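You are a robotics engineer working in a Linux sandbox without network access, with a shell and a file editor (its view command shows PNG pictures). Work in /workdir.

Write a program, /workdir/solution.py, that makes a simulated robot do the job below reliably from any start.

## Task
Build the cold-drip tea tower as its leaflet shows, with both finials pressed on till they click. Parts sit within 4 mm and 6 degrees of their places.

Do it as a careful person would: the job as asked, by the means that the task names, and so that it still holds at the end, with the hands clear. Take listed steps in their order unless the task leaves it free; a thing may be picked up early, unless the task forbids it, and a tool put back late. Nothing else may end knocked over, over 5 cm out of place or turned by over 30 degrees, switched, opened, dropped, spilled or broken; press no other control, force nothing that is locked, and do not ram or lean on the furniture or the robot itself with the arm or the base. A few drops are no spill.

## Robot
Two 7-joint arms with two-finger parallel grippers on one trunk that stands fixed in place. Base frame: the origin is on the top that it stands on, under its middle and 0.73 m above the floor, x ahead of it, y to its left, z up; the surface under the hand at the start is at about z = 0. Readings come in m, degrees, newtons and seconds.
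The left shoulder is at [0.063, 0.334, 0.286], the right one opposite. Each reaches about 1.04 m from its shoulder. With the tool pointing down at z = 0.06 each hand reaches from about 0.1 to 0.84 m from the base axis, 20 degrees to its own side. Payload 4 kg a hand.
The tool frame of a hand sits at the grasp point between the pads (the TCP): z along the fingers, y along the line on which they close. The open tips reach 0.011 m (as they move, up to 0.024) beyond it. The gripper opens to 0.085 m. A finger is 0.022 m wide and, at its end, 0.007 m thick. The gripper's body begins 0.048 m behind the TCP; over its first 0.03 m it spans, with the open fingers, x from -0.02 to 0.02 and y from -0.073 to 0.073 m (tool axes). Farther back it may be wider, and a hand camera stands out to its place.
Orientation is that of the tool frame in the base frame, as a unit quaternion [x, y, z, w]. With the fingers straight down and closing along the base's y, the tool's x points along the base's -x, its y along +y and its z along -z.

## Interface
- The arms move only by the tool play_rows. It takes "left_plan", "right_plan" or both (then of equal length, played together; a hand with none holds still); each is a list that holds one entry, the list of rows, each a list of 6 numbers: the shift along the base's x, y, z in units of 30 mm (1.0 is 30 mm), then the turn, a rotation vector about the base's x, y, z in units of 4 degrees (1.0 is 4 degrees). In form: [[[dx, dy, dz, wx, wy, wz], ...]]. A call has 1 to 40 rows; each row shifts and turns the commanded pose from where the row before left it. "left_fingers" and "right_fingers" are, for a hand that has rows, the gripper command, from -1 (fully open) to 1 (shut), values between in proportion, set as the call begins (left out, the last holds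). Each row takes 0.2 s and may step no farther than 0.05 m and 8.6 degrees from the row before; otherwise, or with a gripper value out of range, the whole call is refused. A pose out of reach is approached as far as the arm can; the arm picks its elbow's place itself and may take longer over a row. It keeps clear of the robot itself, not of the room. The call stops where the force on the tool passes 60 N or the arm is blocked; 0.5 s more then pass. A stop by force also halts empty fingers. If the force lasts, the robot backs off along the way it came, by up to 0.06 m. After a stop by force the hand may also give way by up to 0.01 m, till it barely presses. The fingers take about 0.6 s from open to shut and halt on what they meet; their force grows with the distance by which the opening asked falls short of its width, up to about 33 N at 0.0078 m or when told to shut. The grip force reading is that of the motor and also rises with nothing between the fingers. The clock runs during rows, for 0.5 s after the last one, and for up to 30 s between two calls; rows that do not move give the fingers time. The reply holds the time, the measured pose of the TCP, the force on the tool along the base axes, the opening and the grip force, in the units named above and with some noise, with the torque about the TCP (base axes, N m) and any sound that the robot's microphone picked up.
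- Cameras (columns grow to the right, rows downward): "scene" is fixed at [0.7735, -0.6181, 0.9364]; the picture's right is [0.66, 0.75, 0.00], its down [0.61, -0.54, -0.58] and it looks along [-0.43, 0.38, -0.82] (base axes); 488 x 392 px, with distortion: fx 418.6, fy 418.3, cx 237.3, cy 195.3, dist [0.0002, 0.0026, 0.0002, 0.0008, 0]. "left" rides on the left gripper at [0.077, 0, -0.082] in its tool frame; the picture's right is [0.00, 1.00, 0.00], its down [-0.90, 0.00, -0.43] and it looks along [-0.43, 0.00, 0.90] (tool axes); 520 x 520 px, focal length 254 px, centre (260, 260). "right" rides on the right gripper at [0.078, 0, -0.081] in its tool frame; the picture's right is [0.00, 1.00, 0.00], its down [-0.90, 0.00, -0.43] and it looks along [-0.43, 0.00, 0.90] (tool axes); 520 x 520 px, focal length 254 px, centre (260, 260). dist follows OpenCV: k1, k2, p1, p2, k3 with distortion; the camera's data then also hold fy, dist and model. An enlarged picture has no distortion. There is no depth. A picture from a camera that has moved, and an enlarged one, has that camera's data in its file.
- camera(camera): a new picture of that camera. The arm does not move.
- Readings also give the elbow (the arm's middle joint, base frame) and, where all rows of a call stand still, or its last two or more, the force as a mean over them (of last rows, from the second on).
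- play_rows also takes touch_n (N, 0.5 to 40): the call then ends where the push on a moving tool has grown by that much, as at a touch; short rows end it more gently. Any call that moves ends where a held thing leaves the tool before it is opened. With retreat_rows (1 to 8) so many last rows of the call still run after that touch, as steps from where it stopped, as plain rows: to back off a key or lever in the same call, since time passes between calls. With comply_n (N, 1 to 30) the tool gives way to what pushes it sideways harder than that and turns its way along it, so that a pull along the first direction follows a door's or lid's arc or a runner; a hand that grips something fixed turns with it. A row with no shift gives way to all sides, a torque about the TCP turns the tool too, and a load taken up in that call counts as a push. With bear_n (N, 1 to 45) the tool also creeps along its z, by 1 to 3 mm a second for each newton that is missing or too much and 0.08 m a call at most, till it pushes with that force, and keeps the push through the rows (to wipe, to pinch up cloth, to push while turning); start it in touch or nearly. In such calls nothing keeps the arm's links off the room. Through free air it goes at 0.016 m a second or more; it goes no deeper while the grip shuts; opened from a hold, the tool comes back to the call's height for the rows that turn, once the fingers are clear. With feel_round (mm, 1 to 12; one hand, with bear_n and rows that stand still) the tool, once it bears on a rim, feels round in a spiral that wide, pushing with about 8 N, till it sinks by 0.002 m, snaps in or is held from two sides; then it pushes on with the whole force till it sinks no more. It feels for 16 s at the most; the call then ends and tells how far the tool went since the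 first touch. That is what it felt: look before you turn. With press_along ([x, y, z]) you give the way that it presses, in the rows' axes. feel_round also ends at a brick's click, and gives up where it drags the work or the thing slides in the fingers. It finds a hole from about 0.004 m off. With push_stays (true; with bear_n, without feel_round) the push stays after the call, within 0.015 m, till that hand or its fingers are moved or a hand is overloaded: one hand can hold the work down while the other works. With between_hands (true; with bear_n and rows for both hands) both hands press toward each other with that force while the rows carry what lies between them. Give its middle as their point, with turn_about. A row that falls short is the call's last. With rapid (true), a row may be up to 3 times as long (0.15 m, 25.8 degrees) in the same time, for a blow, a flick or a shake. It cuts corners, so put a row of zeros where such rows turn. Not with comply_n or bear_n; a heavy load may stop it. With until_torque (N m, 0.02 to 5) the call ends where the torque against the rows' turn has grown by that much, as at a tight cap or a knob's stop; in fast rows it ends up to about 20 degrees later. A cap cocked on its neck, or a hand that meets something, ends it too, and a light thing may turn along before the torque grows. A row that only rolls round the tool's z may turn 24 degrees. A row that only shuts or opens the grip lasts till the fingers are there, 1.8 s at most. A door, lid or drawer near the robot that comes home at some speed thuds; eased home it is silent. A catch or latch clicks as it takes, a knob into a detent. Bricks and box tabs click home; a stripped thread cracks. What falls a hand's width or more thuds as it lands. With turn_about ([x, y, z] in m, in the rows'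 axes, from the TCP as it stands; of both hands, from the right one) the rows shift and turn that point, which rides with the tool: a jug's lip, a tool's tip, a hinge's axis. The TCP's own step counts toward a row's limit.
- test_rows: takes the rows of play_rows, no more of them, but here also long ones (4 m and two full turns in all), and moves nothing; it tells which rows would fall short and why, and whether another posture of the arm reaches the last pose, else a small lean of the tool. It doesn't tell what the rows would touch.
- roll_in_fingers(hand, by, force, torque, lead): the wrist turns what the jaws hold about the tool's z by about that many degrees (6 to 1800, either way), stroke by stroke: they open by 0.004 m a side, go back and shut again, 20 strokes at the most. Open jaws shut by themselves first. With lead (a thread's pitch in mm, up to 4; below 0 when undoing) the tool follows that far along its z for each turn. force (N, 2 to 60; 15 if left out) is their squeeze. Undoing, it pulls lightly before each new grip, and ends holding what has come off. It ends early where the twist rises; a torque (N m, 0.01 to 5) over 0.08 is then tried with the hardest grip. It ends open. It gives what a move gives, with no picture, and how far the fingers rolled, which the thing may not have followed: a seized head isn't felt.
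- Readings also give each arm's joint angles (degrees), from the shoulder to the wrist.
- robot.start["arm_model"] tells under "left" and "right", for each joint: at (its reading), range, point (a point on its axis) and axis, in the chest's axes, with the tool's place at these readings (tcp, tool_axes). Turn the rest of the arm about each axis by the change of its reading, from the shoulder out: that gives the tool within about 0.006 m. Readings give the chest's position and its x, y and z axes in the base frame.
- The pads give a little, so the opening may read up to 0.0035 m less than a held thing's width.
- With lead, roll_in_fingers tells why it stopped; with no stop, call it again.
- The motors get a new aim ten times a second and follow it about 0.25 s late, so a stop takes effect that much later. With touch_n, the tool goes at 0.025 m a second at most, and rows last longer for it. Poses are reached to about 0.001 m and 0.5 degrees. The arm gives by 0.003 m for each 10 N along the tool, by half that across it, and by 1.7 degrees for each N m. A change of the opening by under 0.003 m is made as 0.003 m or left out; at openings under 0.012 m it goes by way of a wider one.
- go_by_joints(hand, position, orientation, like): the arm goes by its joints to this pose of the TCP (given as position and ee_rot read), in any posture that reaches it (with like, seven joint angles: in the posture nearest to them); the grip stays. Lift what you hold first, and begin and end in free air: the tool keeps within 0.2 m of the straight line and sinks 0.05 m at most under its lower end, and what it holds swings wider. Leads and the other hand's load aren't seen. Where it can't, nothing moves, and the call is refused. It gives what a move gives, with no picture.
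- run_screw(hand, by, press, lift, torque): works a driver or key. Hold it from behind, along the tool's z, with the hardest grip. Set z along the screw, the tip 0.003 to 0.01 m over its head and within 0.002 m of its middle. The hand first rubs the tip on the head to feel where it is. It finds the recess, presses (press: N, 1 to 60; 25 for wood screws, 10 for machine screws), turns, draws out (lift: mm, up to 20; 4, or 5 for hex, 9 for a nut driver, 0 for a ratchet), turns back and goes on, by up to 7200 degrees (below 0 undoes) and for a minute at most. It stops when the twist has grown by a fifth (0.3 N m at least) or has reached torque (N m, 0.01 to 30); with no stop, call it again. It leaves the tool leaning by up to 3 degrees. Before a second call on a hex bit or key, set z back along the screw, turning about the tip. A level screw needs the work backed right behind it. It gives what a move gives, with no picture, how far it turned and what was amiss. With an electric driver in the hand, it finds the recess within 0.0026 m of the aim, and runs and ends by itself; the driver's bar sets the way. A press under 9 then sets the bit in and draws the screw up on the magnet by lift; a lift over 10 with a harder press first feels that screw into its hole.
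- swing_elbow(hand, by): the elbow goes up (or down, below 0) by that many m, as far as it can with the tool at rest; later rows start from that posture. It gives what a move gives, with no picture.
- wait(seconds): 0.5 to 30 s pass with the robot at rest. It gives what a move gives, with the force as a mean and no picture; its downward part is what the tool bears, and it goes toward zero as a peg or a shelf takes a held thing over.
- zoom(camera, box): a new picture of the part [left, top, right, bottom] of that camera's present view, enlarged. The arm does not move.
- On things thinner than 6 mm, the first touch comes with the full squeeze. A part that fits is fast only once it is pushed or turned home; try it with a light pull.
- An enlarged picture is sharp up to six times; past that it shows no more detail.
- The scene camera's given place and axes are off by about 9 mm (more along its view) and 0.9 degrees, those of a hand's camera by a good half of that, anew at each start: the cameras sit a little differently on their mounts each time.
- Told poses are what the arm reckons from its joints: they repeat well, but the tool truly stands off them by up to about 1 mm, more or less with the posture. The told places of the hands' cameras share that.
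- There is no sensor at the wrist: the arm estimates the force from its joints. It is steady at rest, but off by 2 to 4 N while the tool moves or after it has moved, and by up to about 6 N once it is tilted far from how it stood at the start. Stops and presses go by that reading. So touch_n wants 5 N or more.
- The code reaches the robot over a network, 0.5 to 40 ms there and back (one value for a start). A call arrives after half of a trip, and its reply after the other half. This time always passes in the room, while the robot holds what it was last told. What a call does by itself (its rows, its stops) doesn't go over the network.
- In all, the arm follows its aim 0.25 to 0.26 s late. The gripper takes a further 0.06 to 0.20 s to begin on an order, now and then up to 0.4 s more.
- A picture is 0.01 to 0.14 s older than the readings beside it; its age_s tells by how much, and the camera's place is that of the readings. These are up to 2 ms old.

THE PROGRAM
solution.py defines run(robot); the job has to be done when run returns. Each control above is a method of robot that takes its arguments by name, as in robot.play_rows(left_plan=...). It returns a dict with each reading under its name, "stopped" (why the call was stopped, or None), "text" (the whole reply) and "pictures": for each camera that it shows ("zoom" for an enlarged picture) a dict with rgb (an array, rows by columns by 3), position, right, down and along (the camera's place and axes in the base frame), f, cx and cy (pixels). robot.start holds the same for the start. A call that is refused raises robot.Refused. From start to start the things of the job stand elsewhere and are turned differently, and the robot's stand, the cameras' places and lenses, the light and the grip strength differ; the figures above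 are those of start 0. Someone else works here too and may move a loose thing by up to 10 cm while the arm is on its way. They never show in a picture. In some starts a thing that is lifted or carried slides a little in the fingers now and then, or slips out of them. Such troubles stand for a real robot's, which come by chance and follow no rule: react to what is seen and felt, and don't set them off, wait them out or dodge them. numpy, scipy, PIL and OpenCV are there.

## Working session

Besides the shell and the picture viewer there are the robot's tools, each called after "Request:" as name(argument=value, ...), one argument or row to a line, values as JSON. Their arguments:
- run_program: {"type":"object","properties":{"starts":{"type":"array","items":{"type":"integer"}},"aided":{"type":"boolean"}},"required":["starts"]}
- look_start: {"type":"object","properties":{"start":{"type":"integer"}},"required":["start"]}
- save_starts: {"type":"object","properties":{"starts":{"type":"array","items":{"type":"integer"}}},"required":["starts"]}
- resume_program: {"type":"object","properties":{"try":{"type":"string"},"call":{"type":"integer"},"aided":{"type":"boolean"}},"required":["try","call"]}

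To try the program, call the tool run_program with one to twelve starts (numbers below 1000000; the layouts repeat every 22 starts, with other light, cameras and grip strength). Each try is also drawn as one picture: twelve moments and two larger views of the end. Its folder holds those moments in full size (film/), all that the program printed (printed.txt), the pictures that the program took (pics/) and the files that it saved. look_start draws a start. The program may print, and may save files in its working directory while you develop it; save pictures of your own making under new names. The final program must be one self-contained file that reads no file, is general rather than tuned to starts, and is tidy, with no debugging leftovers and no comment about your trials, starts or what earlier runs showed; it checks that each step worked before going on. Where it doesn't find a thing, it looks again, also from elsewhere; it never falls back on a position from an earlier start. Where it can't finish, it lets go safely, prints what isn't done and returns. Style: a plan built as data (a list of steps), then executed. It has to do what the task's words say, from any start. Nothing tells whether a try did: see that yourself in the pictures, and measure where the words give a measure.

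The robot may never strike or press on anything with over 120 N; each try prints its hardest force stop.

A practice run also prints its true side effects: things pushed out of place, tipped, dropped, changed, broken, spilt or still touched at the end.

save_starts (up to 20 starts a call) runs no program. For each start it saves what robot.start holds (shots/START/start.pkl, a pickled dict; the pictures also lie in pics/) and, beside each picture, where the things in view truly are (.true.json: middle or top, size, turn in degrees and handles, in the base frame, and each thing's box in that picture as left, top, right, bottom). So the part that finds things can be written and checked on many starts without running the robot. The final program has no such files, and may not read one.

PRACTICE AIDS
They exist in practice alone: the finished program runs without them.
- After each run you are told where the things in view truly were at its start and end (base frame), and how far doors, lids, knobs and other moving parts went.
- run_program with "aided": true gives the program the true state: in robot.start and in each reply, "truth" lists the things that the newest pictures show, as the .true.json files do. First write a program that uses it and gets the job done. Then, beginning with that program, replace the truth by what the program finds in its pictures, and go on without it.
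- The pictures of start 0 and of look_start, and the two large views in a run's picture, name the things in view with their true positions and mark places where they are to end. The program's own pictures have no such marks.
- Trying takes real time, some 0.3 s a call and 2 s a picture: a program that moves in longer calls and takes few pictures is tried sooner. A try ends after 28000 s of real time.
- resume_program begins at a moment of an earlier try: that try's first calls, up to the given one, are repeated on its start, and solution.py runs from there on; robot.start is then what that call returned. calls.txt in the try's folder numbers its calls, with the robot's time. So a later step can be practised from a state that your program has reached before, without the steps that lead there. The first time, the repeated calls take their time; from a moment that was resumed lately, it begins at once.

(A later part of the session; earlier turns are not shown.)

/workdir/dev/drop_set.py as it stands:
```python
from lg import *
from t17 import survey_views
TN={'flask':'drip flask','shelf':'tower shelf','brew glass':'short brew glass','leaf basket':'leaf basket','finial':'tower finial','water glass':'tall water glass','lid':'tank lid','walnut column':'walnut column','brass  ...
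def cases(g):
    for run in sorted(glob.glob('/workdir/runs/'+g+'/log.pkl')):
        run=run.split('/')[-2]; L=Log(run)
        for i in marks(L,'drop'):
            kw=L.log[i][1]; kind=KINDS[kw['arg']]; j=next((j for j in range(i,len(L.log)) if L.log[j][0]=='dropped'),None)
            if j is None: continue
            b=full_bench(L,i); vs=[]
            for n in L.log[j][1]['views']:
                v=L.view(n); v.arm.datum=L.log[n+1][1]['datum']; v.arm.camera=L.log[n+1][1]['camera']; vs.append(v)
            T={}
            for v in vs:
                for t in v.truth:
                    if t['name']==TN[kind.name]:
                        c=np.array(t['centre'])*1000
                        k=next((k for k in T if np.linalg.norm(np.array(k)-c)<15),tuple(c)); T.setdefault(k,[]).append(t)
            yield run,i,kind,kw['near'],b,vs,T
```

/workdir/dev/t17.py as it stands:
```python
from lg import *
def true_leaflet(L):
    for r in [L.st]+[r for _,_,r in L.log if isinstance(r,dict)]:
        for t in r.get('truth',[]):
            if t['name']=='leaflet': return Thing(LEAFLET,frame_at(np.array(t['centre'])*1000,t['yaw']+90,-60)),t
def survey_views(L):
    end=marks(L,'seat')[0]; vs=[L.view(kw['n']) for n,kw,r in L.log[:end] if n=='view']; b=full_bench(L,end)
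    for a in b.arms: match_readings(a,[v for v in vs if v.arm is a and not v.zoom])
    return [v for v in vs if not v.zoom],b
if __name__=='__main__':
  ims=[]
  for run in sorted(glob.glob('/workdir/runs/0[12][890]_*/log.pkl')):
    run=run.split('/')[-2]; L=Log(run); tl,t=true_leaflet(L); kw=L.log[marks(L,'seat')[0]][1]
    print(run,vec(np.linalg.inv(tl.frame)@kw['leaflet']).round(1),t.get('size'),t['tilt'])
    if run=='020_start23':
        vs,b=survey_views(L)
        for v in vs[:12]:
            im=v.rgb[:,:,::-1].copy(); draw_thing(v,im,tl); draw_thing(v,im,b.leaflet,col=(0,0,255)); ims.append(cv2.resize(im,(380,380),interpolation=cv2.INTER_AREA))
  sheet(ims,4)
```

```bash
cd /workdir/dev; grep -l "drop_set" *.py; cat drop_tail.py; python - <<'E'
from drop_set import *
import collections
for g in ('015*','016*','017*','018*','019*','021*'):
    try: print(g,collections.Counter(c[2].name for c in cases(g)))
    except Exception as e: print(g,repr(e))
E
```

```text
t36.py
t38.py
t43.py
t53.py
t54.py
t55.py

# ---- dev only: drop every part once and keep the search views
def _drops(self, plan):
    bench, rng = self.bench, np.random.default_rng(int(abs(self.bench.base.foot[0])*10))
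    order = [s for s in plan if s.action == 'seat']
    order.sort(key=lambda s: s.kind in (WALNUT, BRASS, NEEDLE))
    for step in order:
        try:
            things = [t for t in bench.loose if t.kind is step.kind and not hasattr(t, 'dropped')]
            if not things: continue
            thing = things[0]
            for _ in range(3):
                hs = holds(bench, thing)
                if not hs: break
                _, arm, grasp = hs[0]
                if self.pick(arm, thing, grasp): break
            if not any(a.held for a in bench.arms): continue
            thing.dropped = True
            self.slide(arm, shifted(pose_of(arm.aim), [*rng.normal(0, 3, 2), rng.uniform(0, 10)]))
            near = thing.middle
            _R.log.append(('mark', dict(name='drop', arg=thing.kind.name, things=[(t.kind.name, t.frame.copy()) for t in bench.things()], nbuilt=0, held=[], edge=bench.edge, leaflet=bench.leaflet.frame, mounts={x.name: x.mount.copy() for x in bench.arms}, near=near), None))
            arm.held = None
            self.rig.fingers(arm, min(arm.opening + 8, 85)); self.rig.call('wait', seconds=1.5)
            self.rig.line(arm, raised(arm.pose, 70), stride=5, touch_n=15)
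            views = list(self.visit(arm, [(near * [1, 1, 0], *wish) for wish in SEARCH_VIEWS], LOOSE_HEIGHT))
            T = [t for _, _, r in _R.log[-14:] if isinstance(r, dict) for t in r.get('truth', []) if t['name'].startswith(thing.kind.name.split()[0]) or thing.kind.name in t['name']]
            T.sort(key=lambda t: np.linalg.norm(np.array(t['centre'][:2]) * 1000 - near[:2]))
            print(thing.kind.name, near.round(), T and (T[0]['name'], T[0]['centre'], T[0]['yaw'], T[0]['tilt']), len(views))
            _R.log.append(('dropped', dict(views=[v.n for v in views]), None))
            if T:
                c = np.array(T[0]['centre']) * 1000; stand_in = Thing(thing.kind, frame_at(c - UP * thing.kind.height / 2, T[0]['yaw'])); stand_in.dropped = True
                bench.holders.append(stand_in)
        except Setback as e:
            print(step, e)
            for a in bench.arms:
                if a.held: a.held = None; self.rig.fingers(a, 85)
                if a.pose[2] < 200: self.rig.line(a, raised(a.pose, 100), stride=5, touch_n=15)
    return []
Builder.carry_out = _drops
Builder.check_neighbours = lambda *a: None
015* Counter()
016* Counter()
017* Counter()
018* Counter()
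019* Counter()
021* Counter()
```

```bash
cd /workdir/dev; cat t55.py t54.py; python - <<'E'
from drop_set import *
import collections
for g in ('025*','030*','031*'):
    try: print(g,collections.Counter(c[2].name for c in cases(g)))
    except Exception as e: print(g,repr(e))
E
```

```text
# fit_held again on every logged picture that it was given: quality by kind, with the truth where there is one
from lg import *
from drop_set import TN
import collections
Q=collections.defaultdict(list)
for run in sorted(sum((glob.glob('/workdir/runs/'+g+'/log.pkl') for g in sys.argv[1:]),[])):
    run=run.split('/')[-2]; L=Log(run); log=L.log
    for i,(n,kw,r) in enumerate(log):
        if n=='view' and kw['held'] and i+1<len(log) and log[i+1][0]=='fit' and log[i+1][1]['who']=='fit_held':
            v=L.view(kw['n']); a=v.arm; a.held=v.held; a.grip=np.linalg.inv(a.frame)@v.held.frame; m0=v.held.middle
            q=fit_held(v,a); h=a.held; T=[t for t in v.truth if t['name']==TN[h.kind.name]]
            t=min(T,key=lambda t:np.linalg.norm(np.array(t['centre'])*1000-h.middle)) if T else None
            Q[h.kind.name].append((round(q,2),run[:3]+run[9:],kw['n'],'moved %.0f'%np.linalg.norm(h.middle-m0),t and 'err %.0f t%d'%(np.linalg.norm(np.array(t['centre'])*1000-h.middle),t['tilt'])))
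pickle.dump(dict(Q),open('q_%s.pkl'%sys.argv[1][:3],'wb'))
# all slides: the truth of a held part against the grip as taken, in the tool frame
from lg import *
from drop_set import TN
for run in sorted(sum((glob.glob('/workdir/runs/'+g+'/log.pkl') for g in sys.argv[1:]),[])):
    run=run.split('/')[-2]; st,log=read(run); first=None; said=False; last=None
    for i,(n,kw,r) in enumerate(log):
        if n=='mark' and kw['name']=='pick': first=None; said=False
        if n=='mark' and kw['name']=='lower': said=True
        if isinstance(r,dict) and 'left_position' in r: last=r
        if n=='view' and kw['held'] and not said:
            h=log[kw['n']][1]['camera']; rep=log[kw['n']][2]
            if not rep.get('truth'): continue
            F=np.eye(4); F[:3,:3]=Rotation.from_quat(last[h+'_ee_rot']).as_matrix(); F[:3,3]=1000*np.array(last[h+'_position'])
            th=Thing(KINDS[kw['held'][0]],kw['held'][1]); T=[t for t in rep['truth'] if t['name']==TN[th.kind.name]]
            if not T: continue
            t=min(T,key=lambda t:np.linalg.norm(np.array(t['centre'])*1000-th.middle)); d=np.array(t['centre'])*1000-th.middle
            if (np.linalg.norm(d)>3.2 or t['tilt']>3) and np.linalg.norm(d)<80:
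                print(run[:3],run[9:],kw['n'],'%-13s'%th.kind.name,'tool d',(d@F[:3,:3]).round(1),'dz %.1f'%d[2],'tilt',t['tilt'],'hand tilt %.0f'%pose_of(F)[4],'o %.1f'%(last[h+'_opening']*1000)); said=True
025* Counter({'shelf': 8, 'finial': 8, 'walnut column': 8, 'brass column': 8, 'flask': 4, 'brew glass': 4, 'leaf basket': 4, 'water glass': 4, 'lid': 4, 'drip needle': 4})
030* Counter()
031* Counter()
```

```bash
cd /workdir/dev; cat t53.py; sed -n 1,95p src/50_view.py
```

```text
# t53.py RUN from to: belief of the held part and of the support against the truth at each picture
from lg import *
from drop_set import TN
L=Log(sys.argv[1]); a,b=map(int,sys.argv[2:4])
for i,(n,kw,r) in list(enumerate(L.log))[a:b]:
    if n=='view' and kw['held']:
        v=L.view(kw['n']); h=v.held; T=[t for t in v.truth if t['name']==TN[h.kind.name]]
        if T:
            t=min(T,key=lambda t:np.linalg.norm(np.array(t['centre'])*1000-h.middle))
            print(kw['n'],'held',h.middle.round(1),'lean %.0f'%h.lean,'true',(np.array(t['centre'])*1000),'tilt',t['tilt'],'yaw',t['yaw'],'o %.1f'%v.arm.opening)

# ---------------------------------------------------------------- pictures

class View:
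    """A picture from a hand's camera, with the place of that hand."""

    def __init__(self, picture, arm):
        self.arm, self.reading = arm, arm.frame
        self.fingers = finger_blocks(arm.frame, arm.opening)
        self.load = arm.held.blocks() if arm.held else []
        self.rgb = np.asarray(picture["rgb"], np.uint8)
        self.focal, self.centre = picture["f"], np.array([picture["cx"], picture["cy"]]) - 0.5
        self.told = np.eye(4)
        self.told[:3, :3] = Rotation.from_matrix(
            np.column_stack([picture["right"], picture["down"], picture["along"]])).as_matrix()
        self.told[:3, 3] = 1000 * np.array(picture["position"])

    @property
    def frame(self):
        return self.arm.datum @ self.told @ self.arm.mount

    @property
    def tool(self):
        return self.arm.datum @ self.told @ np.linalg.inv(self.arm.camera)

    @property
    def eye(self):
        return self.frame[:3, 3]

    def project(self, points):
        local = within(self.frame, points)
        return local[..., :2] / np.maximum(local[..., 2:], 1) * self.focal + self.centre

    def shows(self, pixels, margin=0):
        return ((pixels > margin) & (pixels < np.array(self.rgb.shape[1::-1]) - 1 - margin)).all(-1)

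    def colours(self, points):
        """The picture's colours where a table of points shows."""
        pixels = self.project(points).astype(np.float32)
        return cv2.remap(self.rgb.astype(np.float32), pixels, None, cv2.INTER_LINEAR, borderMode=cv2.BORDER_REPLICATE)


# ---------------------------------------------------------------- fitting outlines to edges

PAD_WEIGHT = 20                   # the pads' edges count much, as no error of the arm enters them


def dotted(lines, spacing):
    """Points along straight lines, and the lines' directions at them."""
    points, directions = [], []
    for a, b in lines:
        count = round(np.linalg.norm(b - a) / spacing)
        points += [a + (b - a) * (i + 0.5) / count for i in range(count)]
        directions += [unit(b - a)] * count
    return points, directions


def outline(kind, eye):
    """Points on the edges of a part as seen from the eye, and the edges' directions, in its own frame."""
    lines, spacing = [], np.clip(kind.radius / 6, 1.5, 4)
    if kind.slab:
        length, width, height = kind.slab
        corners = np.array([[length, width, 0], [-length, width, 0], [-length, -width, 0], [length, -width, 0]])
        for a, b in zip(corners, np.roll(corners, 1, 0)):
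            lines += [(a, b), (a + UP * height, b + UP * height), (a, a + UP * height)]
    tiers = [(*low, *high, 0) for low, high in itertools.pairwise(kind.profile) if high[1] > low[1]]
    for r0, z0, r1, z1, x in tiers + [(r, kind.slab[2], r, top, x) for r, top, x in kind.pegs]:
        out = eye - [x, 0, z0]
        cosine = (r0 + (r1 - r0) * out[2] / (z1 - z0)) / max(np.hypot(*out[:2]), 1e-6)
        if abs(cosine) < 0.95:
            for side in level(heading_of(out) + np.degrees(np.arccos(cosine)) * np.array([-1, 1])):
                lines.append((side * r0 + [x, 0, z0], side * r1 + [x, 0, z1]))
    points, directions = dotted(lines, spacing)
    bends = {bend: (before, after) for before, bend, after in zip(*(kind.profile[i:] for i in range(3)))}
    for ring in dict.fromkeys([*kind.rings, *bends]):
        count = max(16, round(2 * np.pi * ring[0] / spacing))
        rim, out, shown = circle(*ring, count=count), circle(1, 0, count=count), np.full(count, True)
        if ring not in kind.rings:      # a bend shows only where the surface turns from the eye
            slopes = np.diff([bends[ring][0], ring, bends[ring][1]], axis=0)
            shown = np.prod([((out * dz - UP * dr) * (eye - rim)).sum(1) for dr, dz in slopes], axis=0) < 0
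        points += list(rim[shown])
        directions += list(np.cross(UP, out[shown]))
    return np.array(points), np.array(directions)


def visible_outline(thing, eye, blocks):
    """The points and directions of a thing's outline that neither it nor the blocks hide."""
    points, directions = outline(thing.kind, within(thing.frame, eye))
    points, directions = placed(thing.frame, points), directions @ thing.frame[:3, :3].T
    hidden = points[:, 2] < -1
    for block in thing.blocks(min) if thing.kind.tint != "glass" else []:
        hidden |= block.hides(eye, points, -0.1)
    for block in blocks:
        hidden |= block.hides(eye, points, 0.6)
    return points[~hidden], directions[~hidden]
```

```bash
cd /workdir/dev; ls src; wc -l src/*; cat src/10_head* src/20_parts*
```

```text
10_head.py
20_parts.py
30_arm.py
40_bench.py
50_view.py
55_find.py
60_rig.py
70_job.py
   148 src/10_head.py
   197 src/20_parts.py
   286 src/30_arm.py
   379 src/40_bench.py
   351 src/50_view.py
   185 src/55_find.py
    69 src/60_rig.py
   530 src/70_job.py
  2145 total
"""Build the cold-drip tea tower with two arms and their hand cameras.

The job is the list PLAN, which follows the leaflet. Every part is found in the
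hand cameras' pictures, picked by whichever hand suits it, measured in the
fingers, lowered onto its seat by feel and then checked by eye.

Lengths are in millimetres and angles in degrees. A frame is a 4 x 4 matrix in the
base frame. A hand pose is [x, y, z, heading, tilt]: the fingers close along a level
line, the hand's camera lies towards the heading, and a positive tilt leans the
wrist that way.
"""
import contextlib
import itertools
from dataclasses import dataclass, field

import cv2
import numpy as np
from scipy.ndimage import gaussian_filter1d, map_coordinates, maximum_filter1d
from scipy.spatial.transform import Rotation
from scipy.stats import qmc


class Setback(Exception):
    """A move or a check did not go as it should."""


class NoPath(Setback):
    """A pose cannot be reached without coming too near to something."""


class Refusal(Setback):
    """The robot has turned a call down; nothing has moved."""


class Missing(Setback):
    """A thing is not to be had where it was last seen."""

    def __init__(self, thing, why="is not where it was"):
        super().__init__(f"the {thing.kind.name} {why}")
        self.thing = thing


# ---------------------------------------------------------------- geometry

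UP = np.array([0.0, 0.0, 1.0])


def wrap(angle):
    return (angle + 180) % 360 - 180


def level(heading):
    """The level unit vectors with these headings."""
    a = np.radians(heading)
    return np.stack([np.cos(a), np.sin(a), np.zeros_like(a)], -1)


def heading_of(vector):
    return np.degrees(np.arctan2(vector[..., 1], vector[..., 0]))


def unit(vector):
    return vector / np.maximum(np.linalg.norm(vector, axis=-1, keepdims=True), 1e-9)


def frame_at(origin, heading=0.0, lean=0.0):
    """A frame whose x axis has this heading and whose z axis leans towards it."""
    frame = np.eye(4)
    frame[:3, :3] = Rotation.from_euler("ZY", [heading, lean], degrees=True).as_matrix()
    frame[:3, 3] = origin
    return frame


def aimed(origin, axis):
    """A frame with this z axis and a level y axis."""
    return frame_at(origin, heading_of(axis), angle_between(unit(axis), UP))


def placed(frame, points):
    return np.asarray(points, float) @ frame[:3, :3].T + frame[:3, 3]


def within(frame, points):
    return (points - frame[:3, 3]) @ frame[:3, :3]


def nudged(frame, change):
    """The frame after a shift along its own axes and a turn about them."""
    step = np.eye(4)
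    step[:3, :3] = Rotation.from_rotvec(change[3:], degrees=True).as_matrix()
    step[:3, 3] = change[:3]
    return frame @ step


def blended(a, b, share):
    """The frame that lies this share of the way from a to b."""
    step = np.linalg.inv(a) @ b
    return nudged(a, share * np.append(step[:3, 3], Rotation.from_matrix(step[:3, :3]).as_rotvec(degrees=True)))


def angle_between(a, b):
    return np.degrees(np.arccos(np.clip(np.dot(a, b), -1, 1)))


def circle(radius, z, x=0.0, count=24):
    return level(np.arange(count) * 360 / count) * radius + [x, 0, z]


@dataclass(eq=False)
class Block:
    """A box, or a cylinder along z, about the origin of its frame."""
    frame: np.ndarray
    half: tuple
    round: bool = False

    def distance(self, points):
        """How far each point is from the block; negative inside."""
        local = within(self.frame, points)
        x, y, z = np.moveaxis(np.abs(local) - self.half, -1, 0)
        if self.round:
            side = np.hypot(local[..., 0], local[..., 1]) - self.half[0]
        else:
            side = np.hypot(np.maximum(x, 0), np.maximum(y, 0)) + np.minimum(np.maximum(x, y), 0)
        return np.hypot(np.maximum(side, 0), np.maximum(z, 0)) + np.minimum(np.maximum(side, z), 0)

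    def hides(self, eye, points, margin=0.0):
        """Whether the block, grown by a margin, stands between the eye and each point."""
        start, half = within(self.frame, eye), np.add(self.half, margin)
        ray = within(self.frame, points) - start + 1e-9
        enter, leave = (-np.sign(ray) * half - start) / ray, (np.sign(ray) * half - start) / ray
        enter, leave = enter.max(-1), leave.min(-1)
        if self.round:
            flat = (ray[..., :2] ** 2).sum(-1)
            nearest = -ray[..., :2] @ start[:2] / flat
            chord = np.sqrt(np.maximum(nearest ** 2 + (half[0] ** 2 - start[:2] @ start[:2]) / flat, 0))
            enter, leave = np.maximum(enter, nearest - chord), np.minimum(leave, nearest + chord)
        return np.maximum(enter, 0) < np.minimum(leave, 1)


def box(frame, middle, half):
    return Block(frame @ frame_at(middle), half)


def rod(a, b, radius):
    """The block of a round rod from a to b."""
    a, b = np.array(a, float), np.array(b, float)
    return Block(aimed((a + b) / 2, b - a), (radius, radius, np.linalg.norm(b - a) / 2), True)


# ---------------------------------------------------------------- the parts and the plan

@dataclass(frozen=True)
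class Kind:
    """The shape of a part about its foot, and how it is gripped and seated."""
    name: str
    tint: str                 # the look of its material
    profile: tuple = ()       # outline of a round part from the foot up: (radius, z)
    slab: tuple = ()          # half length, half width and height of a flat part
    rings: tuple = ()         # the circles that show on it: (radius, z) or (radius, z, x)
    pegs: tuple = ()          # upright pegs: (radius, z of the top, x)
    width: float = 0          # between the fingers
    grip_low: float = 0       # the lowest z that the fingers may reach
    grip_lying: float = 0     # the z at which it is gripped when it lies on its side
    plunge: float = 0         # how far it sinks after it has met its seat
    plain: float = 0.42       # the least quality of a close fit that counts as seeing it
    stances: tuple = ((0, 0),)    # how it may rest, the usual way first: (lean, z of the foot)

    @property
    def height(self):
        return max([tier[1] for tier in self.profile + self.pegs + self.rings] + list(self.slab[2:]))

    @property
    def radius(self):
        return np.hypot(*self.slab[:2]) if self.slab else max(r for r, _ in self.profile)

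    def pinched_at(self, by_ends):
        """The z that comes midway between the pads when it is gripped lying: by its ends, or across."""
        return self.height / 2 if by_ends else self.grip_lying


PEG_X = 60
BASE = Kind("base", "slate", slab=(99.9, 59.9, 21), pegs=((4.2, 39, -PEG_X), (4.2, 39, PEG_X)),
            rings=((32.3, 22, 0), (3.5, 40, -PEG_X), (3.5, 40, PEG_X)))
FLASK = Kind("flask", "glass", ((29, 0), (29, 50), (20.5, 67), (23.1, 80)),
             rings=((29, 0), (27, 3), (23.1, 80), (21, 80)),
             width=58, grip_low=32, grip_lying=35, plunge=6, stances=((0, 0), (90, 29)))
WALNUT = Kind("walnut column", "walnut", ((10, 0), (10, 95), (4.5, 95), (4.5, 120), (3.4, 121)),
              rings=((10, 0), (10, 95), (3.4, 121)),
              width=20, grip_low=66, grip_lying=78, plunge=18, plain=0.5, stances=((0, 6), (0, 0), (90, 10)))
SHELF = Kind("shelf", "walnut", slab=(78, 28, 10), rings=((20.4, 10), (6.5, 10, -PEG_X), (6.5, 10, PEG_X)),
             width=56, grip_low=-4, plunge=26, stances=((0, 16), (0, 0)))
BREW = Kind("brew glass", "glass", ((18, 0), (18, 14), (25, 14), (25, 64)),
            rings=((18, 14), (25, 14), (25, 64), (22, 64), (22, 18), (6, 18), (2, 18)),
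            width=50, grip_low=32, grip_lying=45, plunge=14, stances=((0, 0), (90, 25)))
BASKET = Kind("leaf basket", "leaves", ((21, 0), (21, 38), (26, 38), (26, 47)),
              rings=((21, 0), (26, 38), (26, 47), (18.3, 47)), width=52, grip_low=37, grip_lying=42, plunge=38,
              stances=((0, 0), (82.5, 20.8)))
BRASS = Kind("brass column", "brass", ((8, 0), (8, 85), (4.5, 85), (4.5, 105), (3.4, 106)),
             rings=((8, 0), (8, 85), (3.4, 106)),
             width=16, grip_low=56, grip_lying=68, plunge=16, plain=0.5, stances=((0, 6), (0, 0), (90, 8)))
FINIAL = Kind("finial", "brass", ((9.4, 0), (9.4, 13.6), (11, 19), (9, 24.5), (3.8, 28), (0, 28)),
              rings=((9.3, 0), (5.4, 0), (9.4, 13.6)),
              width=22, grip_low=4, grip_lying=19, plunge=11, plain=0.6, stances=((85.5, 9.5), (0, 0), (180, 28)))
WATER = Kind("water glass", "glass", ((18, 0), (18, 14), (29, 14), (29, 88)),
             rings=((18, 14), (29, 14), (29, 88), (26, 88), (9.5, 32), (7.5, 32)),
             width=58, grip_low=55, grip_lying=60, plunge=14, stances=((0, 0), (90, 29)))
LID = Kind("lid", "walnut", ((25, 0), (25, 6), (29, 6), (29, 18)), rings=((29, 6), (29, 18), (5.5, 18)),
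           width=58, grip_low=7, plunge=6)
NEEDLE = Kind("drip needle", "slate", ((2.5, 0), (2.5, 86), (9, 86), (9, 102)), rings=((9, 86), (9, 102)),
              width=18, grip_low=87, grip_lying=94, plunge=82, stances=((0, 20), (86, 2.5)))
COLUMNS = {WALNUT, BRASS}
RODS = COLUMNS | {NEEDLE}         # they stand in the rack, and may come to lie on it in any way
RACK = Kind("column rack", "beech", slab=(102.5, 60, 20))
REST = Kind("shelf rest", "beech", slab=(55, 45, 6))
LEAFLET = Kind("leaflet", "paper", slab=(153, 210, 1), stances=((-60, 133),))


@dataclass(frozen=True)
class Step:
    """Seat a part on another one, at x along the base and with its foot at z, or press it home there."""
    panel: int                # the leaflet's panel
    action: str
    kind: Kind
    on: Kind
    x: float
    z: float

    def __str__(self):
        side = "" if self.x == 0 else " (first)" if self.x < 0 else " (second)"
        return f"panel {self.panel}: {self.action} the {self.kind.name}{side}"


PLAN = [
    Step(2, "seat", FLASK, BASE, 0, 16),
    Step(2, "seat", WALNUT, BASE, -PEG_X, 22),
    Step(2, "seat", WALNUT, BASE, PEG_X, 22),
    Step(3, "seat", SHELF, WALNUT, 0, 117),
    Step(4, "seat", BREW, SHELF, 0, 113),
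    Step(4, "seat", BASKET, BREW, 0, 139),
    Step(5, "seat", BRASS, WALNUT, -PEG_X, 127),
    Step(5, "seat", BRASS, WALNUT, PEG_X, 127),
    Step(6, "seat", SHELF, BRASS, 0, 212),
    Step(6, "seat", FINIAL, BRASS, -PEG_X, 224),
    Step(6, "press", FINIAL, BRASS, -PEG_X, 222),
    Step(6, "seat", FINIAL, BRASS, PEG_X, 224),
    Step(6, "press", FINIAL, BRASS, PEG_X, 222),
    Step(7, "seat", WATER, SHELF, 0, 208),
    Step(8, "seat", LID, WATER, 0, 290),
    Step(8, "seat", NEEDLE, LID, 0, 226),
]


@dataclass(eq=False)
class Thing:
    kind: Kind
    frame: np.ndarray

    @property
    def foot(self):
        return self.frame[:3, 3]

    @property
    def axis(self):
        return self.frame[:3, 2]

    @property
    def middle(self):
        return self.foot + self.axis * self.kind.height / 2

    @property
    def top(self):
        return self.foot + self.axis * self.kind.height

    @property
    def upright(self):
        return self.axis[2] > 0.9

    @property
    def lying(self):
        return abs(self.axis[2]) < 0.9

    @property
    def lean(self):
        return angle_between(self.axis, UP)

    @property
    def tumbled(self):
        """Whether a loose part rests in none of its kind's stances."""
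        return all(abs(lean - self.lean) + abs(z - self.foot[2]) > 0.1 for lean, z in self.kind.stances)

    @property
    def grips_true(self):
        """Whether the pads will hold it straight enough to seat it; a finial, being a ball, has to stand for that."""
        return self.kind is not FINIAL or self.upright and not self.tumbled

    @property
    def heading(self):
        return heading_of(self.frame[:3, 1]) - 90

    @property
    def points(self):
        return placed(self.frame, surface_points(self.kind))

    def apart(self, other):
        """How far its foot or its top is from those of another thing."""
        return max(np.linalg.norm(self.foot - other.foot), np.linalg.norm(self.top - other.top))

    def copy(self):
        return Thing(self.kind, self.frame.copy())

    def blocks(self, fit=max):
        """Blocks that hold the thing, or with fit=min, blocks that lie inside it."""
        kind, blocks = self.kind, []
        if kind.slab:
            length, width, height = kind.slab
            blocks.append(Block(self.frame @ frame_at([0, 0, height / 2]), (length, width, height / 2)))
        tiers = [(fit(r0, r1), z0, z1, 0) for low, high in itertools.pairwise(kind.profile) if high[1] > low[1]
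                 for (r0, z0), (r1, z1) in itertools.pairwise(
                     np.linspace(low, high, 5 if fit is min and low[0] != high[0] else 2))]
        for radius, low, high, x in tiers + [(r, 0, top, x) for r, top, x in kind.pegs]:
            middle = self.frame @ frame_at([x, 0, (low + high) / 2])
            blocks.append(Block(middle, (radius, radius, (high - low) / 2), True))
        return blocks


def stood(kind, stance, point, heading):
    """The frame of a part that rests so, with its middle over a point."""
    lean, z = stance
    out = level(heading) * np.sin(np.radians(lean)) * kind.height / 2
    return frame_at([*(point - out)[:2], z], heading, lean)


def surface_points(kind):
    """Points spread over the outside of a part, in its own frame."""
    if kind.slab:
        length, width, height = kind.slab
        return np.array(list(itertools.product(np.linspace(-length, length, 9), (-width, 0, width), (0, height))))
    return np.vstack([circle(r0 + (r1 - r0) * t, z0 + (z1 - z0) * t, count=8)
                      for (r0, z0), (r1, z1) in itertools.pairwise(kind.profile)
                      for t in np.linspace(0, 1, 2 + int((z1 - z0) // 25))])


def solid_blocks(things):
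    """Blocks for as much of these things as one cannot see through."""
    return [block for thing in things if thing.kind.tint != "glass" for block in thing.blocks()]
```

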